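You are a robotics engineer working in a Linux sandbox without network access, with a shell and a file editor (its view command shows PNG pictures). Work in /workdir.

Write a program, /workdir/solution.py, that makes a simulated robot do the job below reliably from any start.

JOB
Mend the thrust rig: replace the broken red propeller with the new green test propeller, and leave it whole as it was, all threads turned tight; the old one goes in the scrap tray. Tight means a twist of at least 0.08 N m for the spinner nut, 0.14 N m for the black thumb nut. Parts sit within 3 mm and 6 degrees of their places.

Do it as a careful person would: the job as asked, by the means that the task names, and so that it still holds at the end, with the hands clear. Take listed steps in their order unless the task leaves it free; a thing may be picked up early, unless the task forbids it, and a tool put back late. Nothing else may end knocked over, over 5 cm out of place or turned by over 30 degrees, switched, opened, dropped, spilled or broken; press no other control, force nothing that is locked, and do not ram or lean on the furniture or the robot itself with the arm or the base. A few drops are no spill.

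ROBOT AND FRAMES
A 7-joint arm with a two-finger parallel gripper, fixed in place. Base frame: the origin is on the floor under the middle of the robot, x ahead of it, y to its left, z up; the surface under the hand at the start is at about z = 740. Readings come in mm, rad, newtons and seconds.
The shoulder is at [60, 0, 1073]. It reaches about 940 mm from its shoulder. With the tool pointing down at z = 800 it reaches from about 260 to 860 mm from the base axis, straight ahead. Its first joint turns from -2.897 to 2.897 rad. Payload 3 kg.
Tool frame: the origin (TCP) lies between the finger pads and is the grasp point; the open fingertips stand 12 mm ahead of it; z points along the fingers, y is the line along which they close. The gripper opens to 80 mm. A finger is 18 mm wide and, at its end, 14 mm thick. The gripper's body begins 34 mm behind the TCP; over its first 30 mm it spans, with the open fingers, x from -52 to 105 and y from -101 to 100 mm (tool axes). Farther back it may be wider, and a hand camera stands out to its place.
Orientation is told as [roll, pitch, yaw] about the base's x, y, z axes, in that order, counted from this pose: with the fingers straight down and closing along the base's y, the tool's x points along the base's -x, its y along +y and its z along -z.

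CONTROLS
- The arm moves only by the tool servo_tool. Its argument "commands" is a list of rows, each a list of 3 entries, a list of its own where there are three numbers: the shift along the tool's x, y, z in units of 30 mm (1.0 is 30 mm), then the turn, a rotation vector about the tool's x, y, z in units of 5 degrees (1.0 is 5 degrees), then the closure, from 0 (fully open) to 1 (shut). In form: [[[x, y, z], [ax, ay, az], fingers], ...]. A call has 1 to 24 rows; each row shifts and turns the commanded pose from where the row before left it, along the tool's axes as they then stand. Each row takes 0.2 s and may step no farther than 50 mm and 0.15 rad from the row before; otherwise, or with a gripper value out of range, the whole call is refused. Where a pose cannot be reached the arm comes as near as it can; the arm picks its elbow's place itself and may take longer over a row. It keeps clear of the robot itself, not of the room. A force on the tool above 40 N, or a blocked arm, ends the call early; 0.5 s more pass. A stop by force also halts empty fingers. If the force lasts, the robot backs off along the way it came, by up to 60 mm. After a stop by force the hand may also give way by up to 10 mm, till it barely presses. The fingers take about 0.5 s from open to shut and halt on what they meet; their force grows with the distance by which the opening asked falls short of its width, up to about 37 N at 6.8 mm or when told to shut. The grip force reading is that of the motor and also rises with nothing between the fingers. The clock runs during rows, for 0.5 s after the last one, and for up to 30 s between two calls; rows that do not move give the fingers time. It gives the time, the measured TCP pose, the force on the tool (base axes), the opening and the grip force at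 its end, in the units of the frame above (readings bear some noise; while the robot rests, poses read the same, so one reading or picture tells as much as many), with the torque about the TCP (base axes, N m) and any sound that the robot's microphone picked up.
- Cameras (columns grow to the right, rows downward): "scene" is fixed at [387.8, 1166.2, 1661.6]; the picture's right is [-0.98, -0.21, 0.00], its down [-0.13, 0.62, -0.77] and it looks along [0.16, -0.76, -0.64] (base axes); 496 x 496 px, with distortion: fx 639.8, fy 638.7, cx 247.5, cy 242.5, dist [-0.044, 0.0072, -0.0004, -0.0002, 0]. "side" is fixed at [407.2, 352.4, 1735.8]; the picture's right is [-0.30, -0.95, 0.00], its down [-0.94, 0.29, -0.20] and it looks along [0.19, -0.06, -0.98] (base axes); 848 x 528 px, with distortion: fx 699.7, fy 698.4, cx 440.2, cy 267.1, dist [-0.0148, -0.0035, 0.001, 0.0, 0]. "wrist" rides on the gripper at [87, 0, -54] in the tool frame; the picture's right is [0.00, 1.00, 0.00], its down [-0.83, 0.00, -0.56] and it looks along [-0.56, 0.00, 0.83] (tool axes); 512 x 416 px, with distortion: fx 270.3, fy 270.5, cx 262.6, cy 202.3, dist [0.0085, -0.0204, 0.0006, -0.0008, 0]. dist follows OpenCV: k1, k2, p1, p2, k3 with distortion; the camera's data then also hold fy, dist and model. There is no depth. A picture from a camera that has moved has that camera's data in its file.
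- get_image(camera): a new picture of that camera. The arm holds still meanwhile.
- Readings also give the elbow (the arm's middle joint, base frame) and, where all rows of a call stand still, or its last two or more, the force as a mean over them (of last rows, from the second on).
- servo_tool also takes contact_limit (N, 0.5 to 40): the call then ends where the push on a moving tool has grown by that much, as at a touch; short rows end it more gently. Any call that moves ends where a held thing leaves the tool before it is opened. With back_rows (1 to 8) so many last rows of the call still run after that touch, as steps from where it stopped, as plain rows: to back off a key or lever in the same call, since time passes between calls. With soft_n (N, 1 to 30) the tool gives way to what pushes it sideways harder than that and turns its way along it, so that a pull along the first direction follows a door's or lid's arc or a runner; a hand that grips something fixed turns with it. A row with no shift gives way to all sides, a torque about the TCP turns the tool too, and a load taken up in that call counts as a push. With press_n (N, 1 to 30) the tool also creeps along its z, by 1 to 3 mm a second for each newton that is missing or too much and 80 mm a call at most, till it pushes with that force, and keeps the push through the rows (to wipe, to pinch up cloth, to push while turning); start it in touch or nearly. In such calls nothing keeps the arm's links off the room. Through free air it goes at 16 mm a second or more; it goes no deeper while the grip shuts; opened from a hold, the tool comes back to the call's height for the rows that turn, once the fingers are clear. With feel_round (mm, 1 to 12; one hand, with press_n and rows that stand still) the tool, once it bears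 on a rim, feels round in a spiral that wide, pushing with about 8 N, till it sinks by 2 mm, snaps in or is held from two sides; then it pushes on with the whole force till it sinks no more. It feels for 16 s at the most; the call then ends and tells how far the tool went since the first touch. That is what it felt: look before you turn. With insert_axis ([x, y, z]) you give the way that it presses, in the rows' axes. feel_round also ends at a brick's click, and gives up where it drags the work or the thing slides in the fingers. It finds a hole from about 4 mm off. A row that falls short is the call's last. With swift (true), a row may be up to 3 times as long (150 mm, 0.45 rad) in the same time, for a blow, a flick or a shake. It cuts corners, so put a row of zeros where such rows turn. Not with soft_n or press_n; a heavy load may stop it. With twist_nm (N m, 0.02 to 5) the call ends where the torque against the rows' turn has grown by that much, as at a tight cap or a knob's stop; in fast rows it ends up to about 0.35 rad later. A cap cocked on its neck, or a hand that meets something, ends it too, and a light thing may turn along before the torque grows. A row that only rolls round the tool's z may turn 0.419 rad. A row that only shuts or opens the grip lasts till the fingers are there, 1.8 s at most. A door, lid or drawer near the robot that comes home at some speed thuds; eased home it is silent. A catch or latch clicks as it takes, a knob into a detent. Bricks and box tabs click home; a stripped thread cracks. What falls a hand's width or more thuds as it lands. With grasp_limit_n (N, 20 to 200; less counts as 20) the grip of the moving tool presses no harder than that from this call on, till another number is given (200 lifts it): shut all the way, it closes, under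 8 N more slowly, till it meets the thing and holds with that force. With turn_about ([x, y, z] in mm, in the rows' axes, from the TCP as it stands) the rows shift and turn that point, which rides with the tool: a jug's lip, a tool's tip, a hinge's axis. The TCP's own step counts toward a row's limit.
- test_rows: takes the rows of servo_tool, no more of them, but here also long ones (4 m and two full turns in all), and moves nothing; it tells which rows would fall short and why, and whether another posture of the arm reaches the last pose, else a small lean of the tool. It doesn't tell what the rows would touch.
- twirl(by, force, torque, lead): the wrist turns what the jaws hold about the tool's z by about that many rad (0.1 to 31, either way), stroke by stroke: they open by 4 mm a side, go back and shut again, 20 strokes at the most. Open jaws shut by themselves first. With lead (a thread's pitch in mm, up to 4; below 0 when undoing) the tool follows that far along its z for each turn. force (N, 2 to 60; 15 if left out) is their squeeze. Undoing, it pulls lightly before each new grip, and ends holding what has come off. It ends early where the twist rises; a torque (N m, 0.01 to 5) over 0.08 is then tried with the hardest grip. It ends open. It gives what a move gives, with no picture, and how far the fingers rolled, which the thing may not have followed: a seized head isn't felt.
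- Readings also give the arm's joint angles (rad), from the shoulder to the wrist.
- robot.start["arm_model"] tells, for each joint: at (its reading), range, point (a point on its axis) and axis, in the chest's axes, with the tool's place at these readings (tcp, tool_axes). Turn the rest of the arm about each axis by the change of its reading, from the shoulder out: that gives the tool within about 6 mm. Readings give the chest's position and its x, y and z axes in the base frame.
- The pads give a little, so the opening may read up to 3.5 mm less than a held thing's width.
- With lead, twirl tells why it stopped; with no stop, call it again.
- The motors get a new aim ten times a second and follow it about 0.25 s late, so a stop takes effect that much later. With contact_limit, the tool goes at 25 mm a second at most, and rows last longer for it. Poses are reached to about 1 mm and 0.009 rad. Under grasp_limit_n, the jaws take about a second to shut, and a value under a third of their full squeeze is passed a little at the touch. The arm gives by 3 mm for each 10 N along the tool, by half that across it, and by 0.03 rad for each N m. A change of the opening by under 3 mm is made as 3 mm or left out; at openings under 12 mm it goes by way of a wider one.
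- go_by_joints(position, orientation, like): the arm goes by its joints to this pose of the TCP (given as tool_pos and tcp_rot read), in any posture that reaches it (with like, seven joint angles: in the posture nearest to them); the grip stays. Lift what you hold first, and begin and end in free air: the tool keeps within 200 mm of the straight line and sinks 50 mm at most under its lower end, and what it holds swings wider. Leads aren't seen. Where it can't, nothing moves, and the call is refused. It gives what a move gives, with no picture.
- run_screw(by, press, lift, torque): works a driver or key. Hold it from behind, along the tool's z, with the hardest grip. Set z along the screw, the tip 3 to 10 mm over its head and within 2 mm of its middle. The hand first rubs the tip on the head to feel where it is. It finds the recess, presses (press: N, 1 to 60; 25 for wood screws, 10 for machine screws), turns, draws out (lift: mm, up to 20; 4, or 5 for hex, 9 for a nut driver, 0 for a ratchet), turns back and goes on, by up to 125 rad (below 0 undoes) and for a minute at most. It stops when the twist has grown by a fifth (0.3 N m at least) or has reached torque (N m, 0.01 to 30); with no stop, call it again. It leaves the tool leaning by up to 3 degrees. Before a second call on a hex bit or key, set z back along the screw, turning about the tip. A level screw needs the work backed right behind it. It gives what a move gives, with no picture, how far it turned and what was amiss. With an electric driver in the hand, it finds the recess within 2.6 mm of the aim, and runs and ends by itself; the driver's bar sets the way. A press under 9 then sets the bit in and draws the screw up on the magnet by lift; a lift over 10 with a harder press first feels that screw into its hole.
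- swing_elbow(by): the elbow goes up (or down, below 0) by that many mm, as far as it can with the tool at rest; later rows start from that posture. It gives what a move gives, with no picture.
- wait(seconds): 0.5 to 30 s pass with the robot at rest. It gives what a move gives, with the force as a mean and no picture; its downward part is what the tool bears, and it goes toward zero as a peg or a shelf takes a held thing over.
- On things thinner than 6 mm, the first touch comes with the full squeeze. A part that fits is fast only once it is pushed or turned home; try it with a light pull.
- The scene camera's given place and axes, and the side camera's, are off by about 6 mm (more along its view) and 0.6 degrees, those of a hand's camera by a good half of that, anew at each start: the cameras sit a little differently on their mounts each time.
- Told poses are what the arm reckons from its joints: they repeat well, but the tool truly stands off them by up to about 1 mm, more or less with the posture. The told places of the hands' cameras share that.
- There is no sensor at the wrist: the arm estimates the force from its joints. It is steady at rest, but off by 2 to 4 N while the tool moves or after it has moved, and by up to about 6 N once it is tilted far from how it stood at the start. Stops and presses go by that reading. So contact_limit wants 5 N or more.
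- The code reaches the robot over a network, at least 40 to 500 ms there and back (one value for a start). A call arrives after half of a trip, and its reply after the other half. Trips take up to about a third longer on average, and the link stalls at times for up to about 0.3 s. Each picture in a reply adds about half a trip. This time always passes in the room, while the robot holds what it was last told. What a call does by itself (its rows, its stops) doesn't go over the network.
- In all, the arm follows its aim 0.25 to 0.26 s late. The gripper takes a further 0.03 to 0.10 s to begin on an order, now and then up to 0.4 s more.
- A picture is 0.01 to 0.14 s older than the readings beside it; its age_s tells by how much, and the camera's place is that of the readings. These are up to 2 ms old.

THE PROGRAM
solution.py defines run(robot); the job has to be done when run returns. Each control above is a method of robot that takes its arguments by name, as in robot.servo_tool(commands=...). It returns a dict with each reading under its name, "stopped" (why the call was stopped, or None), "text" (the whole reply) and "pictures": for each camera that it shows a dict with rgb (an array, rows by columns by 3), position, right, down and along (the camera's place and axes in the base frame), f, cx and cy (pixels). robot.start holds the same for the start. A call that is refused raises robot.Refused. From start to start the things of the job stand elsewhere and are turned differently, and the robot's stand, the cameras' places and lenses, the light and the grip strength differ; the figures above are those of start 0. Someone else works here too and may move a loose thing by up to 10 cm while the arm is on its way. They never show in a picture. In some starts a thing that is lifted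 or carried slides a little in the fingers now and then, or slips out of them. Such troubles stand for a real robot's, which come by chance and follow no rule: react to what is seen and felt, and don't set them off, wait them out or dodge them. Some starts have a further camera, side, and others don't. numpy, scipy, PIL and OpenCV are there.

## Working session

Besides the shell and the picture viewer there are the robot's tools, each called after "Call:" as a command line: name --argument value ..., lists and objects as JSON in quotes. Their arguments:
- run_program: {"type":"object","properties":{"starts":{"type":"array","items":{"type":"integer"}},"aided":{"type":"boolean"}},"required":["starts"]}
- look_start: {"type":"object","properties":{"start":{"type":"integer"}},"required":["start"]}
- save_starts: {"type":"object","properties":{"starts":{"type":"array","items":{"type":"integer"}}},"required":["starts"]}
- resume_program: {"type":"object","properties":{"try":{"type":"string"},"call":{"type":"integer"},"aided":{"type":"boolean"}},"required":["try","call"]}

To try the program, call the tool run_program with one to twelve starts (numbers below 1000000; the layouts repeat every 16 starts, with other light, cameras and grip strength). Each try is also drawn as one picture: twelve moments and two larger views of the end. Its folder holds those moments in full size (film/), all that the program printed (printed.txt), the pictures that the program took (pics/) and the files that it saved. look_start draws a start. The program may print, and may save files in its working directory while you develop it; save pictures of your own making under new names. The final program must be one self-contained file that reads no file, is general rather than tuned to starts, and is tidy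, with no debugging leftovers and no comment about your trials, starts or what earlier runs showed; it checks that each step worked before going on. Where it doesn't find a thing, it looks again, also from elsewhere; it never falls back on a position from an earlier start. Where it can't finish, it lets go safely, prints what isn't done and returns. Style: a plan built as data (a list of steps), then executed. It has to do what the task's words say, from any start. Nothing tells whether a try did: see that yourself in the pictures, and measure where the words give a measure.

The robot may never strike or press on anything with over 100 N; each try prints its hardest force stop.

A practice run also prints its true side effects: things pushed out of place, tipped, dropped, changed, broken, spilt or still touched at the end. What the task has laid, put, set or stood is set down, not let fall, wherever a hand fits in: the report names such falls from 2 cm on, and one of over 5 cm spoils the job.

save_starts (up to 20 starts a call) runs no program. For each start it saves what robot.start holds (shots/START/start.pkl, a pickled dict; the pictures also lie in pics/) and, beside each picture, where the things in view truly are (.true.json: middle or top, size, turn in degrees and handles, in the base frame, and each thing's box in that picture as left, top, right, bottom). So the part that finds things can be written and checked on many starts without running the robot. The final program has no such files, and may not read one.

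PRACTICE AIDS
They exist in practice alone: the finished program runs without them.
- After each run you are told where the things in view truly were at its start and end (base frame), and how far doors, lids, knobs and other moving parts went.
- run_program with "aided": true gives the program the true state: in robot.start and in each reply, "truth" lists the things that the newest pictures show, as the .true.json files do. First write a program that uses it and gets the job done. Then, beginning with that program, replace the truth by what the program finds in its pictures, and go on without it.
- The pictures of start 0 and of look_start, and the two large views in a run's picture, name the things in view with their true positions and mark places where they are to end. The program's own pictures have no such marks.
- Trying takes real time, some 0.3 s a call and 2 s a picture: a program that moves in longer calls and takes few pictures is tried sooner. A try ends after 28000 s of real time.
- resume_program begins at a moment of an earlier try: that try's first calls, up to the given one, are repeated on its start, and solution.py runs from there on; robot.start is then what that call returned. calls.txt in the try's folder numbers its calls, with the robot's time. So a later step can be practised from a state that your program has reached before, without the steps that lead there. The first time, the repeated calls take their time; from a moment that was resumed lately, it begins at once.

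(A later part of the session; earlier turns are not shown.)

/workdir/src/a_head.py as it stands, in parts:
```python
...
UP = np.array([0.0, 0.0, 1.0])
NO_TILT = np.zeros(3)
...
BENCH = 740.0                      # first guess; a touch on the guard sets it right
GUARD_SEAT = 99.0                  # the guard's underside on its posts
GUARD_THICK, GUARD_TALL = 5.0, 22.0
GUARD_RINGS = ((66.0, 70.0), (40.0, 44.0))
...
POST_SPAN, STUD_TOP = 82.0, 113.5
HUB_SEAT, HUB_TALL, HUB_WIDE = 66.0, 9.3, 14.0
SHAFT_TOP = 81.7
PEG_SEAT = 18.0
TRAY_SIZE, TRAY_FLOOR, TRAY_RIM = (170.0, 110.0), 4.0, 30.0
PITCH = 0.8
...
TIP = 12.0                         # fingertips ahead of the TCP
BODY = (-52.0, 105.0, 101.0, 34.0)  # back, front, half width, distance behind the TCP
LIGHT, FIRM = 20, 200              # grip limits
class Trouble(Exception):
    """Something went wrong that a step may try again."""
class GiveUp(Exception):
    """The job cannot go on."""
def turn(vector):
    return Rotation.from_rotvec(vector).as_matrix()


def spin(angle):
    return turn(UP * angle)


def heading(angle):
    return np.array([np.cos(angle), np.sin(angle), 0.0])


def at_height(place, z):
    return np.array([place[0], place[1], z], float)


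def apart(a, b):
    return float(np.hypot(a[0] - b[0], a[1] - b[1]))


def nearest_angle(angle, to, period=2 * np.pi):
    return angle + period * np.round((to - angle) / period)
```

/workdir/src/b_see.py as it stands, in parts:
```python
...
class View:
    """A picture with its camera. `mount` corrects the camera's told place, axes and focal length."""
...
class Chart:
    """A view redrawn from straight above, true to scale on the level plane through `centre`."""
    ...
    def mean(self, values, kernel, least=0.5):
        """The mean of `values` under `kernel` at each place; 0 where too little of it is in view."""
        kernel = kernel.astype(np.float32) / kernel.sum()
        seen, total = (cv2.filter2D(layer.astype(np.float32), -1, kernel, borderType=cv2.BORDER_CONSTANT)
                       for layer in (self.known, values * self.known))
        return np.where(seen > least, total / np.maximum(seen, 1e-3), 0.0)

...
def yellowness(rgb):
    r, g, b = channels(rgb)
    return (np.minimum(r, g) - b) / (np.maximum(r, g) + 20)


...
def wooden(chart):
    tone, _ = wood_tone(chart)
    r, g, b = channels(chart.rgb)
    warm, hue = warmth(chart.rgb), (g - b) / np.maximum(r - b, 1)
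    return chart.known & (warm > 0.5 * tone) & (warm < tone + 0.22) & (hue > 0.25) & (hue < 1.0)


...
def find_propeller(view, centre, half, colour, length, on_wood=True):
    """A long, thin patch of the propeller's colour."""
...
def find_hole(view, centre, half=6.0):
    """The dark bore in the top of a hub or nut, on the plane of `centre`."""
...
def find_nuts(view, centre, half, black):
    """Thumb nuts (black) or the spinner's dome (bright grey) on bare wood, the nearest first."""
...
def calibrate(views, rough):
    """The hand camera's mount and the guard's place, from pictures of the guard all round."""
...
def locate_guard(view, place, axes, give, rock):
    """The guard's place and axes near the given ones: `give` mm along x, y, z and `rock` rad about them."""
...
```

```bash
cd /workdir; cat > src/c_arm.py <<'EOF'
# ---------------------------------------------------------------- the arm

HAND_DOWN = np.diag([-1.0, 1.0, -1.0])
TWIST_RANGE = (-1.85, 3.45)        # the hand's yaw less the arm's bearing, as the wrist allows


def orientation(yaw, tilt=NO_TILT):
    return turn(tilt) @ spin(yaw) @ HAND_DOWN


def yaw_and_tilt(axes, near):
    side = np.cross(-UP, axes[:, 2])
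    tilt = side * np.arcsin(np.linalg.norm(side)) / max(np.linalg.norm(side), 1e-9)
    level = turn(-tilt) @ axes @ HAND_DOWN
    return float(nearest_angle(np.arctan2(level[1, 0], level[0, 0]), near)), tilt


class Arm:
    """Moves in the base frame. A pose is a place, a yaw and a small tilt (a rotation vector)."""

    def __init__(self, robot):
        self.robot, self.now = robot, robot.start
        joints = np.array(robot.start['arm_model']['point'], float)
        self.shoulder = np.array(robot.start['chest position'], float) + joints[1]
        self.span = np.linalg.norm(joints[3] - joints[1]) + np.linalg.norm(joints[5] - joints[3]) - 3
        self.closure = float(np.clip(1 - self.opening / 80, 0, 1))
        self.mount = np.zeros(7)
        self.sync()

    @property
    def place(self):
        return np.array(self.now['tool_pos'], float)

    @property
    def axes(self):
        return Rotation.from_euler('xyz', self.now['tcp_rot']).as_matrix() @ HAND_DOWN

    @property
    def opening(self):
        return self.now['opening']

    def measured(self):
        joints = self.now['joint angles']
        return (self.place, *yaw_and_tilt(self.axes, joints[0] - joints[6]))

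    def sync(self):
        self.aim, self.yaw, self.tilt = self.measured()

    def call(self, control, **arguments):
        try:
            reply = getattr(self.robot, control)(**arguments)
        except self.robot.Refused as refusal:
            self.sync()
            raise Trouble(f'{control} was refused: {refusal}')
        if 'tool_pos' in reply:
            self.now = reply
        return reply

    def look(self, camera='wrist'):
        picture = self.call('get_image', camera=camera)['pictures'][camera]
        return View(picture, self.mount, (self.place, self.axes)) if camera == 'wrist' else View(picture)

    def bearing(self, place):
        return float(np.arctan2(place[1] - self.shoulder[1], place[0] - self.shoulder[0]))

    def lean(self, place):
        """The least outward tilt of the hand that brings `place` within reach."""
        out = heading(self.bearing(place))
        for angle in np.radians(np.arange(0, 25, 0.25)):
            tilt = np.cross(out, UP) * angle
            if np.linalg.norm(place + turn(tilt) @ (207 * UP - 88 * out) - self.shoulder) <= self.span:
                break
        return tilt

    def row(self, place, yaw, tilt):
        before = orientation(self.yaw, self.tilt)
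        shift = before.T @ (place - self.aim)
        swing = Rotation.from_matrix(before.T @ orientation(yaw, tilt)).as_rotvec()
        self.aim, self.yaw, self.tilt = place, yaw, tilt
        return [(shift / 30).tolist(), (swing / np.radians(5)).tolist(), self.closure]

    def path(self, place, yaw=None, tilt=None, step=45.0, sweep=0.14):
        """Rows in a straight line; a long way is eased at both ends."""
        start = self.aim, self.yaw, self.tilt
        way = (place - self.aim, 0.0 if yaw is None else yaw - self.yaw, NO_TILT if tilt is None else tilt - self.tilt)
        rows = max(np.linalg.norm(way[0]) / step, (abs(way[1]) + np.linalg.norm(way[2])) / sweep, 1)
        eased = step > 20 and rows > 1
        shares = np.linspace(0, 1, int(np.ceil(rows * 1.5 + 1 if eased else rows)) + 1)[1:]
        if eased:
            shares = shares ** 2 * (3 - 2 * shares)
        return [self.row(*(first + share * part for first, part in zip(start, way))) for share in shares]

    def roll(self, yaw, rise=0.0, sweep=0.41):
        """Rows that turn the hand about its own axis."""
        return self.path(self.aim + turn(self.tilt) @ UP * rise, yaw, step=1.0, sweep=sweep)

    def rest(self, rows=1):
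        return [[[0, 0, 0], [0, 0, 0], self.closure]] * rows

    def jaws(self, width):
        self.closure = float(np.clip(1 - width / 80, 0, 1))
        return self.rest()

    def send(self, rows, **options):
        """Run the rows; returns why they were stopped, if they were."""
        for first in range(0, len(rows), 24):
            stopped = self.call('servo_tool', commands=rows[first:first + 24], **options)['stopped']
            if stopped:
                self.sync()
                return stopped
        return None

    def run(self, rows, **options):
        stopped = self.send(rows, **options)
        if stopped:
            raise Trouble(stopped)

    def creep(self, place, yaw=None, tilt=None, limit=12):
        """Go slowly where something could be in the way."""
        self.run(self.path(place, yaw, tilt, step=5.0) + self.rest(), contact_limit=limit)

    def mend_aim(self, place, yaw, tilt, gain):
        """The aim, moved against what the hand misses this pose by."""
        at, at_yaw, at_tilt = self.measured()
        return (self.aim + np.clip(gain * (place - at), -2, 2),
                self.yaw + gain * (yaw - at_yaw) * (abs(yaw - at_yaw) > 0.004),
                self.tilt + gain * (tilt - at_tilt) * (np.linalg.norm(tilt - at_tilt) > 0.008))

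    def settle(self, place, yaw, tilt, within=0.5, tries=3):
        """Close the last millimetre to a pose in free air."""
        for _ in range(tries):
            at, at_yaw, at_tilt = self.measured()
            if (np.linalg.norm(place - at) < within and abs(yaw - at_yaw) < within / 50
                    and np.linalg.norm(tilt - at_tilt) < within / 40):
                return
            if np.linalg.norm(place - at) > 4:
                raise Trouble('the hand does not get to its place')
            self.run(self.path(*self.mend_aim(place, yaw, tilt, 0.8)) + self.rest())

    def close_in(self, place, yaw, tilt):
        """Come down on a pose in steps, so that joint friction does not shift the hand on the way on."""
        self.sync()
        self.creep(place + UP * 10, yaw, tilt)
        for height in (7.0, 5.0, 3.0, 1.5, 0.5, 0.0):
            aim, aim_yaw, aim_tilt = self.mend_aim(place, yaw, tilt, 0.8)
            self.run(self.path(at_height(aim, place[2] + height), aim_yaw, aim_tilt) + self.rest())
            if height <= 3 and apart(self.place, place) < 0.3:
                return

    def touch(self, floor, limit=5):
        """Go down till the hand bears on something; returns its height there, or None at `floor`."""
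        for _ in range(6):
            reach = min(self.aim[2] - floor, 19.0)
            if reach < 0.2:
                return None
            self.send(self.path(self.aim - UP * reach, step=0.8), contact_limit=limit)
            height = self.place[2]
            self.send(self.path(self.aim - UP * 1.6, step=0.8) + self.rest())
            if height - self.place[2] < 0.7:
                height = self.place[2]
                self.send(self.path(self.aim + UP * 1.0))
                return height
        return None

    def grip(self, force):
        self.run(self.jaws(0) + self.rest(), grasp_limit_n=force)
        return self.opening


EOF
cat > src/d_job.py <<'EOF'
# ---------------------------------------------------------------- the job

@dataclass
class Part:
    name: str
    wide: float                    # between the jaws
    tall: float
    grip: float                    # height of the TCP over its foot
    seat: float                    # height of its foot on the rig
    room: float                    # radius of bare bench that it needs
    along: float = 0.0             # its place along the guard's bar
    tight: float = 0.0             # the twist asked for, N m
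    lead_in: float = 0.0           # height over its seat at which it rests on the bare thread
    colour: object = None
    length: float = 0.0
    on_rig: bool = True
    place: np.ndarray = None       # its foot, where last seen or put
    home: np.ndarray = None        # its foot on the rig
    yaw: float = 0.0
    rise: float = 0.0              # how far a nut stands over its seat
    in_hand: np.ndarray = field(default_factory=lambda: np.zeros(3))


def rig_parts():
    thumb = dict(wide=20.0, tall=12.0, grip=13.5, seat=GUARD_SEAT + GUARD_THICK, room=45, tight=0.14, lead_in=5.0)
    blades = dict(wide=HUB_WIDE, tall=HUB_TALL, grip=13.7, seat=HUB_SEAT, room=85)
    parts = [Part('near thumb nut', along=-POST_SPAN, **thumb),
             Part('far thumb nut', along=POST_SPAN, **thumb),
             Part('guard', wide=17.5, tall=GUARD_TALL, grip=19.0, seat=GUARD_SEAT, room=105),
             Part('spinner nut', wide=15.0, tall=21.0, grip=13.5, seat=75.8, room=45, tight=0.08, lead_in=5.0),
             Part('red propeller', colour=redness, length=104, **blades),
             Part('green propeller', colour=greenness, length=127, on_rig=False, **blades)]
    return {part.name: part for part in parts}


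class Job:
    CARRY = 165.0                  # height of the TCP at which a held part clears the rig
    CONE = 0.45                    # half of a stroke that swings the leaning hand round a nut

    def __init__(self, robot):
        self.arm = Arm(robot)
        self.cameras = [name for name in ('side', 'scene') if name in robot.start['pictures']]
        self.parts = rig_parts()
        self.guard = self.parts['guard']
        self.bench = BENCH
        self.rig = self.tray = self.held = self.grid = self.bare = None
        self.blade_yaw = 0.0

    # ------------------------------------------------------------ getting about

    def level(self, place, height):
        return at_height(place, self.bench + height)

    def rise(self):
        """Straight up to the carrying height."""
        arm = self.arm
        if arm.place[2] < self.bench + self.CARRY - 3:
            arm.run(arm.path(self.level(arm.aim, self.CARRY), step=25))

    def travel(self, place, yaw, tilt=None):
        """Up, across, and slowly down to `place`."""
        arm = self.arm
        self.rise()
        arm.sync()
        over = at_height(place, max(place[2], self.bench + self.CARRY))
        tilt = max(arm.lean(place), arm.lean(over), key=np.linalg.norm) if tilt is None else tilt
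        rows = arm.roll(yaw) if abs(yaw - arm.yaw) > 1.5 and self.can_turn(arm.aim, yaw) and not self.held else []
        arm.run(rows + arm.path(over, yaw, tilt) + arm.rest())
        self.check_hold()
        if place[2] < over[2]:
            arm.creep(place)
            self.check_hold()

    def can_turn(self, place, yaw):
        return TWIST_RANGE[0] <= yaw - self.arm.bearing(place) <= TWIST_RANGE[1]

    def hand_gap(self, place, yaw):
        """The room between the rig and the hand's body when the fingers are down at `place`."""
        back, front, half, _ = BODY
        gaps = []
        for along, radius in ((0, GUARD_RINGS[0][1]), (POST_SPAN, 10), (-POST_SPAN, 10)):
            x, y, _ = orientation(yaw).T @ (self.rig.place + heading(self.rig.yaw) * along - place)
            gaps.append(np.hypot(max(back - x, x - front, 0), max(abs(y) - half, 0)) - radius)
        return min(gaps)

    def best_yaw(self, place, yaw, period, also=0.0):
        """Of the yaws `period` apart, the one that keeps clear of the rig and has the camera on the robot's side."""
        bearing = self.arm.bearing(place)
        choices = nearest_angle(yaw, bearing, period) + period * np.arange(-12, 13)
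        choices = [one for one in choices if self.can_turn(place, one) and self.can_turn(place, one + also)]
        return max(choices, key=lambda one: min(self.hand_gap(place, one), self.hand_gap(place, one + also), 20)
                   - 2 * abs(one + also / 2 - bearing - 0.3))

    def look_at(self, place, height, yaw=None):
        """A picture from the hand, with `place` well in front of the fingers."""
        yaw = self.arm.bearing(place) if yaw is None else yaw
        self.travel(self.level(place - heading(yaw) * height / 7, height), yaw)
        return self.arm.look()

    def lookouts(self):
        """Pictures from high over the bench, beginning near the rig."""
        arm = self.arm
        first = arm.bearing(self.rig.place if self.rig else arm.place)
        for radius, aside in ((480, 0), (480, -0.55), (480, 0.55), (620, 0), (620, -0.5), (380, -1.1), (380, 1.1)):
            self.travel(self.level(arm.shoulder + heading(first + aside) * radius, 310), first + aside)
            yield arm.look()

    def search(self, name, find, height, last=None):
        """Find a thing: where it was, else with the room's cameras, else from all over the bench."""
        def hints():
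            if last is not None:
                yield last
            middle = self.level(self.rig.place if self.rig else self.arm.place, height)
            for camera in self.cameras:
                yield getattr(find(self.arm.look(camera), middle, 600), 'place', None)
            for view in self.lookouts():
                ahead = self.arm.place + heading(self.arm.yaw) * 60
                yield getattr(find(view, self.level(ahead, height), 350), 'place', None)

        for hint in hints():
            for _ in range(3):
                if hint is None or apart(hint, self.arm.shoulder) > 880:
                    break
                seen = find(self.look_at(hint, 190 + max(height - 40, 0)), self.level(hint, height), 130)
                if seen is not None and apart(seen.place, hint) < 30:
                    return seen
                hint = getattr(seen, 'place', None)
        raise Trouble(f'the {name} is not to be seen')

    # ------------------------------------------------------------ holding and letting go

    def shut_on(self, part, force=FIRM):
        if abs(self.arm.grip(force) - part.wide) > 3.5:
            raise Trouble(f'the jaws did not get the {part.name}')

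    def check_hold(self):
        part = self.held
        if part and abs(self.arm.opening - part.wide) > 4:
            part.place, self.held = self.level(self.arm.place, 0), None
            raise Trouble(f'the {part.name} slipped from the fingers')

    def lift(self, part, by):
        """Draw a gripped part straight up, off whatever it sits on."""
        self.held, part.on_rig = part, False
        self.arm.run(self.arm.path(self.arm.aim + UP * by, step=2.0), contact_limit=18)
        self.check_hold()

    def let_go(self, part):
        arm = self.arm
        arm.run(arm.jaws(part.wide + 14) + arm.rest())
        self.held = None
        arm.sync()
        arm.creep(arm.aim + UP * (part.tall + 14))

    def lower_onto(self, part, place, yaw):
        """Bring the held part down till it stands on the surface at `place`."""
        arm = self.arm
        self.travel(place + UP * (part.grip + 14), yaw)
        height = arm.touch(place[2] + TIP - 3)
        self.check_hold()
        if height is None or height > place[2] + part.grip + 11:
            raise Trouble(f'the {part.name} did not come to stand')

    def recover(self):
        """After a trouble: keep what is safely held, leave all else, and get clear."""
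        arm = self.arm
        arm.sync()
        if self.held and abs(arm.opening - self.held.wide) > 4:
            self.held.place, self.held = self.level(arm.place, 0), None
        if not self.held:
            arm.send(arm.jaws(max(arm.opening + 8, 30)) + arm.rest())
        if arm.place[2] < self.bench + self.CARRY:
            arm.send(arm.path(self.level(arm.aim, self.CARRY), step=5.0), contact_limit=20)

    def stand_down(self):
        """Put down whatever is held and take the hand out of the way."""
        for _ in range(3):
            try:
                self.recover()
                if self.held:
                    self.set_aside(self.held)
                self.rise()
                return
            except Trouble:
                continue

    # ------------------------------------------------------------ the rig and the bench

    def find_rig(self):
        self.arm.run(self.arm.jaws(80))
        self.rig = self.search('rig', find_guard, GUARD_SEAT + 3)

    def measure_rig(self):
        """Feel the guard's height, then find its place and the camera's mount from four sides."""
        arm, rough = self.arm, self.rig
        bearing = arm.bearing(rough.place)
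        views = [self.look_at(rough.place - heading(bearing) * 60, 260)]
        for quarter in range(4):
            self.travel(self.level(rough.place, 175), bearing - 1.5 + quarter * np.pi / 2)
            views.append(arm.look())
        rough.place = self.level(rough.place, GUARD_SEAT)
        rough = calibrate(views, rough)[1]
        if rough.score < 0.35:
            self.rig = None
            self.find_rig()
            raise Trouble('the guard does not show clearly')
        yaw = nearest_angle(rough.yaw + np.pi / 2, bearing + 0.8, np.pi)
        arm.run(arm.jaws(0))
        top = self.feel_top(rough.place + UP * GUARD_TALL, yaw)
        arm.run(arm.jaws(80))
        self.bench = top - GUARD_SEAT - GUARD_TALL
        rough.place = self.level(rough.place, GUARD_SEAT)
        arm.mount, self.rig = calibrate(views, rough)
        self.rig.yaw = nearest_angle(self.rig.yaw, bearing, np.pi)
        for part in self.parts.values():
            part.home = self.level(self.rig.place + heading(self.rig.yaw) * part.along, part.seat)
            part.place = part.home if part.on_rig else None
        self.guard.yaw = self.rig.yaw

    def feel_top(self, top, yaw):
        """The height of a flat top near `top`, felt with the shut fingers."""
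        arm = self.arm
        self.travel(top + UP * (TIP + 9), yaw)
        height = arm.touch(top[2] + TIP - 8)
        tilt = np.linalg.norm(arm.tilt)
        self.rise()
        if height is None:
            raise Trouble('the fingers felt nothing where they should')
        return height - TIP - (9 * tilt if tilt > 0.02 else 0)

    def survey_bench(self):
        """Find the spare parts, and chart the bare wood on which parts can wait."""
        rig, green = self.rig.place, self.parts['green propeller']
        bearing = self.arm.bearing(rig)
        self.bare = None
        for aside in (0.5, -0.5):
            self.chart_wood(self.look_at(rig - heading(bearing) * 220, 310, bearing + aside), add=True)
        green.place = self.search(green.name, self.finder(green), PEG_SEAT + 5).place
        self.tray = self.search('scrap tray', self.find_tray, TRAY_RIM - 8)

    def find_tray(self, view, centre, half):
        return find_tray(view, centre, half, self.rig.place)

    def chart_wood(self, view, add=False):
        chart = Chart(view, self.level(self.rig.place, 0), 520, 4.0)
        wood = ndimage.binary_closing(wooden(chart))
        if self.bare is None:
            self.grid, self.bare = chart.points, wood
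        elif add:
            self.bare |= wood
        else:
            covered = ndimage.binary_dilation((yellowness(chart.rgb) > 0.45) & (self.held is self.guard), iterations=2)
            self.bare = np.where(ndimage.binary_erosion(chart.known, iterations=2) & ~covered, wood, self.bare)

    def free_spot(self, part):
        """Bare wood in easy reach, clear of the rig, of the edges and of the other parts."""
        def from_(place):
            return np.hypot(*(self.grid - place)[..., :2].transpose(2, 0, 1))

        room = ndimage.distance_transform_edt(self.bare) * 4.0
        for other in self.parts.values():
            if other is not part and not other.on_rig and other.place is not None:
                room = np.minimum(room, from_(other.place) - other.room + 15)
        reach, away = from_(self.arm.shoulder), from_(self.rig.place)
        nearest = 190 if part is self.guard else 225
        worth = np.minimum(room - part.room, 35) - 0.1 * away
        worth[(reach < 380) | (reach > 720) | (away < nearest) | (room < part.room - 10)] = -np.inf
        if not np.isfinite(worth.max()):
            raise Trouble(f'there is no room for the {part.name}')
        return self.grid[np.unravel_index(np.argmax(worth), worth.shape)]

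    def set_aside(self, part):
        arm = self.arm
        self.hold(part)
        spot = self.free_spot(part)
        for _ in range(4):
            yaw = arm.yaw if part is self.guard and self.can_turn(spot, arm.yaw) else arm.bearing(spot)
            self.travel(self.level(spot, self.CARRY), yaw)
            before = self.bare
            self.chart_wood(arm.look())
            near = np.hypot(*(self.grid - spot)[..., :2].transpose(2, 0, 1)) < part.room - 15
            if part.colour or self.bare[near].mean() > 0.97:
                self.bare = before
                break
            spot = self.free_spot(part)
        self.lower_onto(part, spot, yaw)
        part.place, part.yaw = self.level(arm.place, 0), arm.yaw + part.yaw
        self.let_go(part)

    # ------------------------------------------------------------ picking parts up

    def finder(self, part):
        if part is self.guard:
            return find_guard
        if part.colour:
            return lambda view, centre, half: find_propeller(view, centre, half, part.colour, part.length)
        others = [other.place for other in self.parts.values()
                  if other is not part and not other.on_rig and other.place is not None and not other.tight]

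        def find(view, centre, half):
            found = find_nuts(view, centre, half, black='thumb' in part.name)
            return next((one for one in found if all(apart(one.place, other) > 12 for other in others)), None)
        return find

    def hold(self, part):
        """Have the part in hand, wherever it lies by now."""
        if self.held is part:
            return self.check_hold()
        if self.held:
            self.set_aside(self.held)
        if part is self.guard:
            return self.pick_guard()
        return self.pick_propeller(part) if part.colour else self.pick_nut(part)

    def come_close(self, part, height, choose_yaw, over):
        """Find a loose part and stand `over` the bench above it, looking till it stays put."""
        find = self.finder(part)
        seen = self.search(part.name, find, height, part.place)
        for _ in range(3):
            part.place = self.level(seen.place, 0)
            yaw = choose_yaw(seen)
            again = find(self.look_at(seen.place, over, yaw), self.level(seen.place, height), 40)
            if again is not None and apart(again.place, seen.place) < 6:
                return again, yaw
            seen = self.search(part.name, find, height, getattr(again, 'place', seen.place))
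        raise Trouble(f'the {part.name} does not show clearly')

    def pick_nut(self, nut):
        """Two grips at right angles bring the nut onto the hand's axis."""
        arm, quarter = self.arm, np.pi / 2
        seen, yaw = self.come_close(nut, nut.tall * (0.6 if 'thumb' in nut.name else 0.8),
                                    lambda one: self.best_yaw(one.place, 0.0, np.pi / 8, quarter), 60)
        nut.place = foot = self.level(seen.place, 0)
        arm.run(arm.jaws(nut.wide + 24) + arm.path(foot + UP * (nut.tall + TIP + 8)))
        arm.creep(foot + UP * nut.grip)
        arm.settle(foot + UP * nut.grip, yaw, arm.lean(foot), within=0.7)
        self.shut_on(nut, LIGHT)
        first = arm.place
        arm.run(arm.jaws(nut.wide + 16) + arm.roll(arm.yaw + quarter) + arm.rest())
        self.shut_on(nut, LIGHT)
        ahead = arm.axes[:, 0] * [1, 1, 0]
        foot = self.level(arm.place + ahead * np.dot(first - arm.place, ahead), 0)
        lean = np.linalg.norm(self.thread_tilt(nut, cone=True))
        if lean:
            tilt = np.cross(heading(arm.yaw), UP) * lean
            pose = self.nut_pose(nut, foot, tilt)
            arm.run(arm.jaws(nut.wide + 6) + arm.path(arm.aim + pose - arm.place, tilt=tilt, step=2.0) + arm.rest())
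            arm.settle(pose, arm.yaw, tilt)
        self.shut_on(nut)
        nut.in_hand = arm.axes.T @ (foot - arm.place) * [1, 0, 1]
        self.lift(nut, 10)

    def pick_guard(self):
        arm, guard = self.arm, self.guard
        if guard.on_rig:
            place, bar = guard.home, self.rig.yaw
            yaw = nearest_angle(bar, arm.bearing(place) + 0.8, np.pi)
            self.travel(self.level(place, self.CARRY), yaw)
        else:
            seen, yaw = self.come_close(
                guard, 3, lambda one: nearest_angle(one.yaw, arm.bearing(one.place) + 0.8, np.pi), 110)
            place, bar = self.level(seen.place, 0), nearest_angle(seen.yaw, guard.yaw, np.pi)
        place, axes, share = locate_guard(arm.look(), place, spin(bar), [5, 5, 0.5], [0.005, 0.005, 0.1])
        if share < 0.3:
            raise Trouble('the guard does not show clearly')
        bar = np.arctan2(axes[1, 0], axes[0, 0])
        yaw = nearest_angle(bar, yaw, np.pi)
        pose = at_height(place, (guard.home[2] if guard.on_rig else self.bench) + guard.grip)
        arm.run(arm.jaws(guard.wide + 16) + arm.path(pose + UP * 24, yaw))
        arm.creep(pose)
        arm.settle(pose, yaw, NO_TILT, within=0.4)
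        self.shut_on(guard)
        guard.yaw, guard.in_hand = bar - yaw, np.array([0, 0, guard.grip])
        self.lift(guard, 20)

    def pick_propeller(self, part):
        """Grip the hub across the blades."""
        arm = self.arm
        if part.on_rig:
            view = self.look_at(part.home, self.CARRY)
            seen = find_propeller(view, part.home + UP * 5, 10, part.colour, part.length, on_wood=False)
            if seen is None:
                view = self.look_at(part.home, self.CARRY + 20, arm.yaw + 1.5)
                seen = find_propeller(view, part.home + UP * 5, 10, part.colour, part.length, on_wood=False)
            if seen is None:
                raise Trouble(f'the {part.name} does not show on the shaft')
            self.blade_yaw = seen.yaw
            foot, yaw = part.home, nearest_angle(seen.yaw, arm.bearing(part.home) + 0.8, np.pi)
        else:
            seen, yaw = self.come_close(part, PEG_SEAT + 5, lambda one: self.best_yaw(one.place, one.yaw, np.pi), 125)
            yaw = nearest_angle(seen.yaw, yaw, np.pi)
            foot = self.locate_hub(part, seen, yaw)
        pose = foot + UP * part.grip
        arm.run(arm.jaws(part.wide + 16))
        if part.on_rig:
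            self.travel(pose + UP * 30, yaw)
        arm.creep(pose + UP * 20, yaw)
        arm.creep(pose)
        arm.settle(pose, yaw, arm.lean(pose), within=0.4)
        self.shut_on(part)
        part.yaw, part.in_hand = 0.0, arm.axes.T @ (foot - arm.place) * [1, 0, 1]
        self.mark = self.bore_in_hand(part)
        self.lift(part, 20)

    def locate_hub(self, part, seen, yaw):
        """The foot of a loose propeller's hub, from its bore as seen from two sides."""
        arm = self.arm
        sides = [yaw + way * np.pi / 2 for way in (1, -1) if self.can_turn(seen.place, yaw + way * np.pi / 2)]
        top = self.level(seen.place, PEG_SEAT + HUB_TALL)
        weight, pull = np.zeros((3, 3)), np.zeros(3)
        for side in (max(sides, key=lambda one: self.hand_gap(seen.place, one)), yaw):
            arm.sync()
            arm.creep(self.level(seen.place - heading(side) * 20, 70), limit=15) if side == yaw else None
            arm.run(arm.roll(side) + arm.rest())
            arm.creep(self.level(seen.place - heading(side) * 20, 70), limit=15)
            view = arm.look()
            bore = find_hole(view, top, 14)
            if bore is None:
                raise Trouble(f'the hub of the {part.name} does not show')
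            ray = (bore.place - view.eye) / np.linalg.norm(bore.place - view.eye)
            across = np.eye(3) - np.outer(ray, ray)
            weight, pull = weight + across, pull + across @ view.eye
        top = np.linalg.solve(weight, pull)
        rest = min((0.0, TRAY_FLOOR, PEG_SEAT), key=lambda one: abs(self.bench + one + HUB_TALL - top[2]))
        if abs(self.bench + rest + HUB_TALL - top[2]) > 4:
            raise Trouble(f'the hub of the {part.name} does not show clearly')
        part.place = self.level(top, rest)
        return part.place

    def bore_in_hand(self, part):
        """Where the held part's bore shows, in the hand's frame, taking its top to be at the gripped height."""
        arm = self.arm
        view = arm.look()
        bore = find_hole(view, arm.place + arm.axes @ part.in_hand + UP * part.tall, 7)
        return None if bore is None else arm.axes.T @ (bore.place - arm.place)

    # ------------------------------------------------------------ threads

    def thread_tilt(self, nut, cone):
        """The lean that the hand needs at this nut; a swing round it needs a little more."""
        tilt = self.arm.lean(nut.home + UP * (nut.grip + 6))
        size = np.linalg.norm(tilt)
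        return tilt * (1 / np.cos(self.CONE) + 0.005 / size) if cone and size else tilt

    @staticmethod
    def nut_pose(nut, foot, tilt):
        """The TCP for a grip on a nut; a leaning hand stands higher, to keep its fingertips clear."""
        return foot + UP * (nut.grip - 6) + turn(tilt) @ UP * (6 + 26 * np.linalg.norm(tilt))

    def stroke_start(self, nut, way, cone):
        """Yaw and tilt at which a stroke begins; `way` is 1 to tighten, -1 to undo."""
        bearing, tilt = self.arm.bearing(nut.home), self.thread_tilt(nut, cone)
        if cone:
            return bearing + way * self.CONE, spin(way * self.CONE) @ tilt
        return bearing + TWIST_RANGE[way > 0], tilt

    def regrip(self, nut, way, cone, force):
        """Open, go back round the nut and grip it again."""
        arm = self.arm
        yaw, tilt = self.stroke_start(nut, way, cone)
        pose = self.nut_pose(nut, nut.home + UP * nut.rise, tilt)
        if apart(arm.place, pose) > 6 or arm.place[2] > pose[2] + 8:
            arm.run(arm.jaws(nut.wide + 12))
            self.travel(pose, yaw, tilt)
        else:
            arm.run(arm.jaws(nut.wide + 9) + arm.roll(yaw))
            arm.sync()
            if np.linalg.norm(pose - arm.place) > 0.6 or np.linalg.norm(tilt - arm.tilt) > 0.015:
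                arm.run(arm.path(pose, yaw, tilt) + arm.rest())
        arm.settle(pose, arm.yaw, tilt, within=0.7, tries=2)
        self.shut_on(nut, force)

    def turn_nut(self, nut, way, cone, twist=None, angle=None, sweep=0.41):
        """One stroke with the jaws shut. Returns whether the twist stopped it."""
        arm = self.arm
        angle = angle or (2 * self.CONE if cone else TWIST_RANGE[1] - TWIST_RANGE[0])
        before, (start, yaw, tilt) = arm.measured()[1], (arm.aim, arm.yaw, arm.tilt)
        climb = -way * angle * PITCH / (2 * np.pi) * (way < 0 or nut.rise > 0)
        if cone:
            rows = []
            for share in np.linspace(0, 1, int(np.ceil(angle / min(sweep, 0.1))) + 1)[1:]:
                swung = spin(-way * angle * share) @ tilt
                shift = self.nut_pose(nut, start, swung) - self.nut_pose(nut, start, tilt) + UP * climb * share
                rows.append(arm.row(start + shift, yaw - way * angle * share, swung))
        else:
            rows = arm.roll(yaw - way * angle, climb, sweep)
        stopped = arm.send(rows, **({'twist_nm': twist} if twist else {}))
        if stopped and 'torque' not in stopped:
            raise Trouble(stopped)
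        nut.rise = float(np.clip(nut.rise + (arm.measured()[1] - before) * PITCH / (2 * np.pi), 0, nut.lead_in + 0.5))
        return bool(stopped)

    def comes_free(self):
        """A light pull: does the gripped nut follow the hand?"""
        arm = self.arm
        height, aim = arm.place[2], arm.aim
        arm.send(arm.path(aim + UP * 3.4, step=1.2) + arm.rest(2))
        if arm.place[2] - height > 1.7:
            return True
        arm.run(arm.path(aim))
        return False

    def unscrew(self, nut):
        leaning = self.thread_tilt(nut, cone=False).any()
        self.sight_post(nut)
        if leaning:
            self.regrip(nut, -1, True, FIRM)
            self.turn_nut(nut, -1, True)
        for _ in range(16):
            self.regrip(nut, -1, False, LIGHT if leaning else FIRM)
            self.turn_nut(nut, -1, False)
            if nut.rise > nut.lead_in - 1.5 and self.comes_free():
                nut.in_hand = np.array([0, 0, nut.grip])
                self.lift(nut, 10)
                self.shut_on(nut)
                return
        raise GiveUp(f'the {nut.name} does not come off')

    def sight_post(self, nut):
        """Take a thumb nut's place anew with the arm in the posture that it will work in."""
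        if not nut.along or nut.rise:
            return
        arm, rig = self.arm, self.rig
        yaw = nearest_angle(rig.yaw + (np.pi if nut.along > 0 else 0), arm.bearing(nut.home) + 0.8)
        yaw = float(np.clip(yaw + np.pi / 2 - np.pi / 2, *(arm.bearing(nut.home) + np.array(TWIST_RANGE))))
        self.travel(self.level(nut.home, self.CARRY), yaw)
        place, axes, share = locate_guard(arm.look(), rig.place, spin(rig.yaw), [0.5, 0.5, 0.5], [0.001, 0.001, 0.002])
        if share > 0.3:
            nut.home = self.level(place + axes[:, 0] * nut.along, nut.seat)

    def start_thread(self, nut):
        """Set the nut on its thread and turn it till a pull no longer lifts it."""
        arm = self.arm
        cone = self.thread_tilt(nut, cone=False).any()
        self.hold(nut)
        yaw, tilt = self.stroke_start(nut, 1, cone)
        pose = nut.home + UP * nut.lead_in - orientation(yaw, tilt) @ nut.in_hand
        self.travel(pose + UP * 22, yaw, tilt)
        for ahead, aside in ((0, 0), (0, 0), (1.3, 0), (-1.3, 0), (0, 1.3), (0, -1.3)):
            arm.close_in(pose + UP * 7 + heading(yaw) * ahead + heading(yaw + np.pi / 2) * aside, yaw, tilt)
            height = arm.touch(pose[2] - 4)
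            self.check_hold()
            if height is not None and height < pose[2] + 2.5:
                nut.rise = nut.lead_in
                self.turn_nut(nut, 1, cone, angle=None if cone else 3.0)
                if not self.comes_free():
                    self.held, nut.on_rig, nut.place = None, True, nut.home
                    return
            arm.creep(at_height(arm.aim, pose[2] + 17))
            self.check_hold()
        self.set_aside(nut)
        raise Trouble(f'the {nut.name} did not take the thread')

    def tighten(self, nut):
        """Run the nut down, pull it up with the hardest grip, and measure the twist that it takes."""
        arm = self.arm
        leaning = self.thread_tilt(nut, cone=False).any()
        if leaning:
            self.regrip(nut, 1, True, FIRM)
            self.turn_nut(nut, 1, True)
        spare = 2
        while spare:
            spare -= nut.rise == 0
            self.regrip(nut, 1, False, LIGHT if leaning else FIRM)
            if self.turn_nut(nut, 1, False, twist=nut.tight + 0.12) and nut.rise < 1.5:
                nut.rise = 0.0
                break
        for _ in range(4):
            self.regrip(nut, 1, leaning, FIRM)
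            self.turn_nut(nut, 1, leaning, twist=nut.tight + 0.2, angle=0.9, sweep=0.1)
            self.regrip(nut, 1, leaning, FIRM)
            if self.turn_nut(nut, 1, leaning, twist=nut.tight * 1.25, angle=0.6, sweep=0.04):
                break
        else:
            raise Trouble(f'the {nut.name} does not get tight')
        self.let_go(nut)
        arm.run(arm.jaws(0))
        nut.rise = max(self.feel_top(nut.home + UP * nut.tall, arm.yaw) - nut.home[2] - nut.tall, 0.0)
        if nut.rise > 1.5:
            raise Trouble(f'the {nut.name} stands over its seat')
        nut.rise = 0.0

    # ------------------------------------------------------------ the steps of the plan

    def take_off(self, name):
        part = self.parts[name]
        if part.tight and part.on_rig:
            self.unscrew(part)
        self.set_aside(part)

    def screw_on(self, name):
        nut = self.parts[name]
        if not nut.on_rig:
            self.start_thread(nut)
        self.tighten(nut)

    def scrap(self, name):
        """Set the propeller down in the middle of the tray, along its length."""
        arm, part = self.arm, self.parts[name]
        self.hold(part)
        self.tray = tray = self.search('scrap tray', self.find_tray, TRAY_RIM - 8, self.tray.place)
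        across = heading(tray.yaw + np.pi / 2)
        spot = self.level(tray.place + across * 10 * np.sign(np.dot(across, arm.shoulder - tray.place)), TRAY_FLOOR)
        self.lower_onto(part, spot, self.best_yaw(spot, tray.yaw, np.pi))
        round_it = Chart(arm.look(), spot - heading(arm.yaw) * 25, 28, 1.0)
        if wooden(round_it).sum() > 0.3 * round_it.known.sum():
            raise Trouble('the tray is no longer under the hand')
        part.place = at_height(arm.place, spot[2])
        self.let_go(part)
        self.check_scrap(name)

    def check_scrap(self, name):
        part = self.parts[name]
        self.tray = tray = self.search('scrap tray', self.find_tray, TRAY_RIM - 8, self.tray.place)
        seen = find_propeller(self.arm.look(), self.level(tray.place, TRAY_FLOOR + 5), 40, part.colour, part.length, False)
        if seen is None or np.any(np.abs(spin(-tray.yaw) @ (seen.place - tray.place))[:2] > (50, 40)):
            raise Trouble(f'the {name} does not show in the tray')

    def mount_propeller(self, name):
        arm, part = self.arm, self.parts[name]
        if not part.on_rig:
            self.hold(part)
            yaw = nearest_angle(self.blade_yaw, arm.bearing(part.home) + 0.8, np.pi)
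            pose = part.home - orientation(yaw) @ part.in_hand
            clear = SHAFT_TOP - HUB_SEAT
            self.travel(pose + UP * (clear + 22), yaw)
            now = self.bore_in_hand(part)
            for ahead, aside in ((0, 0), (1.4, 0), (-1.4, 0), (0, 1.4), (0, -1.4), (2.8, 0), (-2.8, 0)):
                arm.close_in(pose + UP * (clear + 4) + heading(yaw) * ahead + heading(yaw + np.pi / 2) * aside, yaw, NO_TILT)
                height = arm.touch(pose[2] - 3)
                self.check_hold()
                if height is not None and height < pose[2] + 8:
                    break
                arm.creep(at_height(arm.aim, pose[2] + clear + 14))
            else:
                self.set_aside(part)
                raise Trouble(f'the {name} does not go on the shaft')
            part.on_rig, part.place = True, part.home
            self.let_go(part)
        seen = find_propeller(self.look_at(part.home, self.CARRY, arm.yaw), part.home + UP * 5, 10, part.colour, part.length, False)
        if seen is None or apart(seen.place, part.home) > 5:
            raise Trouble(f'the {name} does not show on the shaft')

    def mount_guard(self):
        arm, guard, rig = self.arm, self.guard, self.rig
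        nuts = [part.home for part in self.parts.values() if part.along]
        home, span = at_height(np.mean(nuts, 0), guard.home[2]), nuts[1] - nuts[0]
        bar = np.arctan2(span[1], span[0])
        if not guard.on_rig:
            self.hold(guard)
            yaw = nearest_angle(bar - guard.yaw, arm.bearing(home) + 0.8)
            clear = STUD_TOP - GUARD_SEAT
            self.travel(self.level(home, self.CARRY), yaw)
            place, axes = guard.in_hand, HAND_DOWN @ spin(guard.yaw)
            for ahead, aside in ((0, 0), (0, 0), (1.2, 0), (-1.2, 0), (0, 1.2), (0, -1.2)):
                view = arm.look()
                place, axes, share = locate_guard(view, arm.place + arm.axes @ place, arm.axes @ axes, [4, 4, 4], [0.1, 0.1, 0.03])
                if share < 0.25:
                    self.set_aside(guard)
                    raise Trouble('the guard does not show clearly in the hand')
                place, axes = arm.axes.T @ (place - arm.place), arm.axes.T @ axes
                yaw, tilt = yaw_and_tilt(spin(bar) @ axes.T, yaw)
                pose = home - orientation(yaw, tilt) @ place
                arm.close_in(pose + UP * (clear + 3) + heading(bar) * ahead + heading(bar + np.pi / 2) * aside, yaw, tilt)
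                height = arm.touch(pose[2] - 4)
                self.check_hold()
                if height is not None and height < pose[2] + 3:
                    break
                arm.creep(at_height(arm.aim, pose[2] + clear + 13))
            else:
                self.set_aside(guard)
                raise Trouble('the guard does not go on its posts')
            guard.on_rig, guard.place = True, home
            self.let_go(guard)
        self.check_guard()

    def check_guard(self):
        rig = self.rig
        self.travel(self.level(rig.place, 175), self.arm.bearing(rig.place))
        place, axes, share = locate_guard(self.arm.look(), rig.place, spin(rig.yaw), [4, 4, 4], [0.1, 0.1, 0.1])
        if share < 0.3 or np.linalg.norm(place - rig.place) > 2.5 or axes[2, 2] < np.cos(0.035):
            raise Trouble('the guard does not sit on its posts')

    def withdraw(self):
        arm = self.arm
        bearing = arm.bearing(self.rig.place)
        arm.run(arm.jaws(80))
        self.travel(self.level(self.rig.place - heading(bearing) * 220, 320), bearing)


PLAN = [
    ('find the rig', Job.find_rig),
    ('measure the rig', Job.measure_rig),
    ('survey the bench', Job.survey_bench),
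    ('take off the near thumb nut', Job.take_off, 'near thumb nut'),
    ('take off the far thumb nut', Job.take_off, 'far thumb nut'),
    ('take off the guard', Job.take_off, 'guard'),
    ('take off the spinner nut', Job.take_off, 'spinner nut'),
    ('put the red propeller in the scrap tray', Job.scrap, 'red propeller'),
    ('put the green propeller on the shaft', Job.mount_propeller, 'green propeller'),
    ('screw the spinner nut on tight', Job.screw_on, 'spinner nut'),
    ('put the guard on its posts', Job.mount_guard),
    ('screw the near thumb nut on tight', Job.screw_on, 'near thumb nut'),
    ('screw the far thumb nut on tight', Job.screw_on, 'far thumb nut'),
    ('check the guard', Job.check_guard),
    ('take the hand clear', Job.withdraw),
]
TRIES = 5


def attempt(job, title, action, *arguments):
    for _ in range(TRIES):
        try:
            return action(job, *arguments)
        except Trouble as trouble:
            print(f'{title}: {trouble}')
            job.recover()
    raise GiveUp(f'{TRIES} tries failed')


def run(robot):
    job = Job(robot)
    for number, step in enumerate(PLAN):
        try:
            attempt(job, *step)
        except (GiveUp, Trouble) as reason:
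            job.stand_down()
            print(f'Stopped at "{step[0]}": {reason}.')
            print('Not done: ' + '; '.join(title for title, *_ in PLAN[number:]) + '.')
            return
    print('The rig is mended.')
EOF
cat > dev/trace.py <<'EOF'


# ================= dev tracing (not part of the final program)
import pickle as _pk, sys as _sys, traceback as _tb
np.set_printoptions(precision=2, suppress=True, linewidth=250)
_LOG = open('log.txt', 'w', buffering=1)
_N = [0, 0]
def _log(*a): print(*a, file=_LOG)
_call = Arm.call
def _who():
    f = _sys._getframe(2); names = []
    while f and f.f_code.co_name not in ('attempt', '_attempt2'):
        n = f.f_code.co_name
        if n not in ('send', 'run', 'wrapped', '<lambda>'): names.append(n)
        f = f.f_back
    return '<'.join(names[:3])
def _traced(self, control, **k):
    r = _call(self, control, **k); _N[0] += 1
    if control == 'get_image':
        _N[1] += 1; name = 'v%03d' % _N[1]
        pic = dict(r['pictures'][k['camera']]); cv2.imwrite(name + '.png', np.asarray(pic.pop('rgb'))[:, :, ::-1])
        _pk.dump(dict(pic=pic, p=self.place, R=self.axes, mount=self.mount, cam=k['camera'], truth=r.get('truth')), open(name + '.pkl', 'wb'))
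        T = [(t['name'].replace('propeller', 'p')[:9], t['centre'], t['yaw'], t.get('tilt')) for t in (r.get('truth') or []) if 'centre' in t and 'leaflet' not in t['name'] and apart(t['centre'], self.place) < 95]
        _log('%4d %6.1f %s %s %s' % (_N[0], r['t'], name, _who(), k['camera']), str(T).replace('.0', '') if T else '')
    else:
        p, yaw, tilt = self.measured(); extra = [l[:110] for l in r['text'].split('\n') if l.startswith(('stopped', 'sound', 'heard', 'fingers')) or 'short' in l or 'microphone' in l]
        _log('%4d %6.1f %s' % (_N[0], r['t'], _who()), ' '.join('%s=%.3g' % (a[:5], b) for a, b in k.items() if a != 'commands'), p.round(1), 'y%.2f' % yaw, np.degrees(tilt[:2]).round(1), 'F', np.array(r.get('mean force', r['force'])).round(1), 'Tz %.2f' % r['torque'][2], 'op', r['opening'], 'g', r['gripper_force'], ' | '.join(extra))
    return r
Arm.call = _traced
def _wrap(owner, name):
    f = owner[name] if isinstance(owner, dict) else getattr(owner, name)
    def wrapped(*a, **k):
        out = f(*a, **k); _log('            =', name, str(out).replace('array', '').replace('\n', '').replace('np.float64', '')[:260]); return out
    owner.__setitem__(name, wrapped) if isinstance(owner, dict) else setattr(owner, name, wrapped)
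for _n in ('find_guard', 'find_tray', 'find_propeller', 'find_hole', 'find_nuts', 'calibrate', 'locate_guard'): _wrap(globals(), _n)
for _n in ('feel_top', 'free_spot', 'locate_hub', 'bore_in_hand', 'comes_free', 'turn_nut'): _wrap(Job, _n)
_wrap(Arm, 'touch')
_attempt = attempt
def _attempt2(job, title, *a):
    _log('#### %s t=%.0f' % (title, job.arm.now['t']))
    _pk.dump({k: v for k, v in job.__dict__.items() if k != 'arm'} | dict(mount=job.arm.mount, call=_N[0]), open('state_%s.pkl' % title.replace(' ', '_'), 'wb')) if False else None
    return _attempt(job, title, *a)
attempt = _attempt2
_print = print
def print(*a, **k):
    if 'file' not in k: _print('!!!!', *a, file=_LOG)
    _print(*a, **k)
_run = run
def run(robot):
    try: _run(robot)
    except Exception:
        _log(_tb.format_exc()); raise
EOF
cat > dev/build.sh <<'EOF'
#!/bin/bash
cd /workdir; cat src/a_head.py src/b_see.py src/c_arm.py src/d_job.py > solution.py
[ "$1" = clean ] || cat dev/trace.py $2 >> solution.py
python -m py_compile solution.py && wc -l solution.py
EOF
chmod +x dev/build.sh; dev/build.sh
```

```text
1328 solution.py
```

```bash
cd /workdir; python - <<'EOF'
import re
s=open('src/d_job.py').read()
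def rep(a,b):
    global s
    assert s.count(a)==1,(s.count(a),a)
    s=s.replace(a,b)
rep("""    yaw: float = 0.0
    rise""","""    yaw: float = 0.0               # as last seen or put
    turned: float = 0.0            # its yaw less the hand's, while it is held
    rise""")
rep("""        part = self.held
        if part and abs(self.arm.opening - part.wide) > 4:
            part.place, self.held = self.level(self.arm.place, 0), None
            raise Trouble(f'the {part.name} slipped from the fingers')
""","""        part = self.held
        if part and abs(self.arm.opening - part.wide) > 4:
            self.note_left(part)
            raise Trouble(f'the {part.name} slipped from the fingers')

    def note_left(self, part):
        part.place, part.yaw, self.held = self.level(self.arm.place, 0), self.arm.yaw + part.turned, None
""")
rep("""            self.held.place, self.held = self.level(arm.place, 0), None
""","""            self.note_left(self.held)
""")
rep("""        part.place, part.yaw = self.level(arm.place, 0), arm.yaw + part.yaw
""","""        self.note_left(part)
""")
rep("guard.yaw, guard.in_hand = bar - yaw,","guard.turned, guard.in_hand = bar - yaw,")
rep("part.yaw, part.in_hand = 0.0, arm.axes.T","part.in_hand = arm.axes.T")
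rep("""            yaw = nearest_angle(bar - guard.yaw, arm.bearing(home) + 0.8)
""","""            yaw = nearest_angle(bar - guard.turned, arm.bearing(home) + 0.8)
            if not self.can_turn(home, yaw):
                bar, yaw = bar + np.pi, nearest_angle(yaw, arm.bearing(home) + 0.8, np.pi)
""")
rep("HAND_DOWN @ spin(guard.yaw)","HAND_DOWN @ spin(guard.turned)")
rep("""            arm.sync()
            arm.creep(self.level(seen.place - heading(side) * 20, 70), limit=15) if side == yaw else None
            arm.run(arm.roll(side) + arm.rest())
            arm.creep(self.level(seen.place - heading(side) * 20, 70), limit=15)
""","""            arm.run(arm.roll(side))
            arm.creep(self.level(seen.place - heading(side) * 20, 88))
""")
rep("""        yaw = nearest_angle(rig.yaw + (np.pi if nut.along > 0 else 0), arm.bearing(nut.home) + 0.8)
        yaw = float(np.clip(yaw + np.pi / 2 - np.pi / 2, *(arm.bearing(nut.home) + np.array(TWIST_RANGE))))
        self.travel(self.level(nut.home, self.CARRY), yaw)
""","""        arm.run(arm.jaws(80))
        self.travel(self.level(nut.home, self.CARRY), arm.bearing(nut.home))
""")
rep("""        spare = 2
        while spare:
            spare -= nut.rise == 0
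            self.regrip(nut, 1, False, LIGHT if leaning else FIRM)
            if self.turn_nut(nut, 1, False, twist=nut.tight + 0.12) and nut.rise < 1.5:
                nut.rise = 0.0
                break
""","""        stops = 0
        for _ in range(int(nut.rise / PITCH * 1.2) + 3):
            self.regrip(nut, 1, False, LIGHT if leaning else FIRM)
            stops = stops + 1 if self.turn_nut(nut, 1, False, twist=nut.tight + 0.12) else 0
            if stops > (nut.rise > 1.5):
                break
        nut.rise = 0.0
""")
rep("""        arm, part = self.arm, self.parts[name]
        self.hold(part)
        self.tray = tray""","""        arm, part = self.arm, self.parts[name]
        if not (part.on_rig or self.held) and self.in_tray(part):
            return
        self.hold(part)
        self.tray = tray""")
rep("""        part.place = at_height(arm.place, spot[2])
        self.let_go(part)
        self.check_scrap(name)

    def check_scrap(self, name):
        part = self.parts[name]
""","""        self.note_left(part)
        self.let_go(part)
        if not self.in_tray(part):
            raise Trouble(f'the {name} does not show in the tray')

    def in_tray(self, part):
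""")
rep("""        if seen is None or np.any(np.abs(spin(-tray.yaw) @ (seen.place - tray.place))[:2] > (50, 40)):
            raise Trouble(f'the {name} does not show in the tray')
""","""        return seen is not None and all(np.abs(spin(-tray.yaw) @ (seen.place - tray.place))[:2] < (50, 40))
""")
open('src/d_job.py','w').write(s)
t=open('dev/trace.py').read()
t=t.replace("_attempt = attempt\n","""def _snap(owner, name, before, after):
    f = getattr(owner, name)
    def wrapped(self, *a, **k):
        arm = getattr(self, 'arm', self)
        if before: arm.look()
        out = f(self, *a, **k)
        if after: arm.look()
        return out
    setattr(owner, name, wrapped)
_snap(Job, 'lift', 1, 1); _snap(Job, 'let_go', 1, 1); _snap(Arm, 'close_in', 0, 1); _snap(Job, 'recover', 1, 0)
_attempt = attempt
""")
t=t.replace("    try: _run(robot)","    _log([(t['name'], t.get('centre'), t['size'], t['yaw']) for t in robot.start.get('truth', []) if 'leaflet' in t['name'] or 'tray' in t['name']])\n    try: _run(robot)")
open('dev/trace.py','w').write(t)
EOF
dev/build.sh
```

```text
1343 solution.py
```

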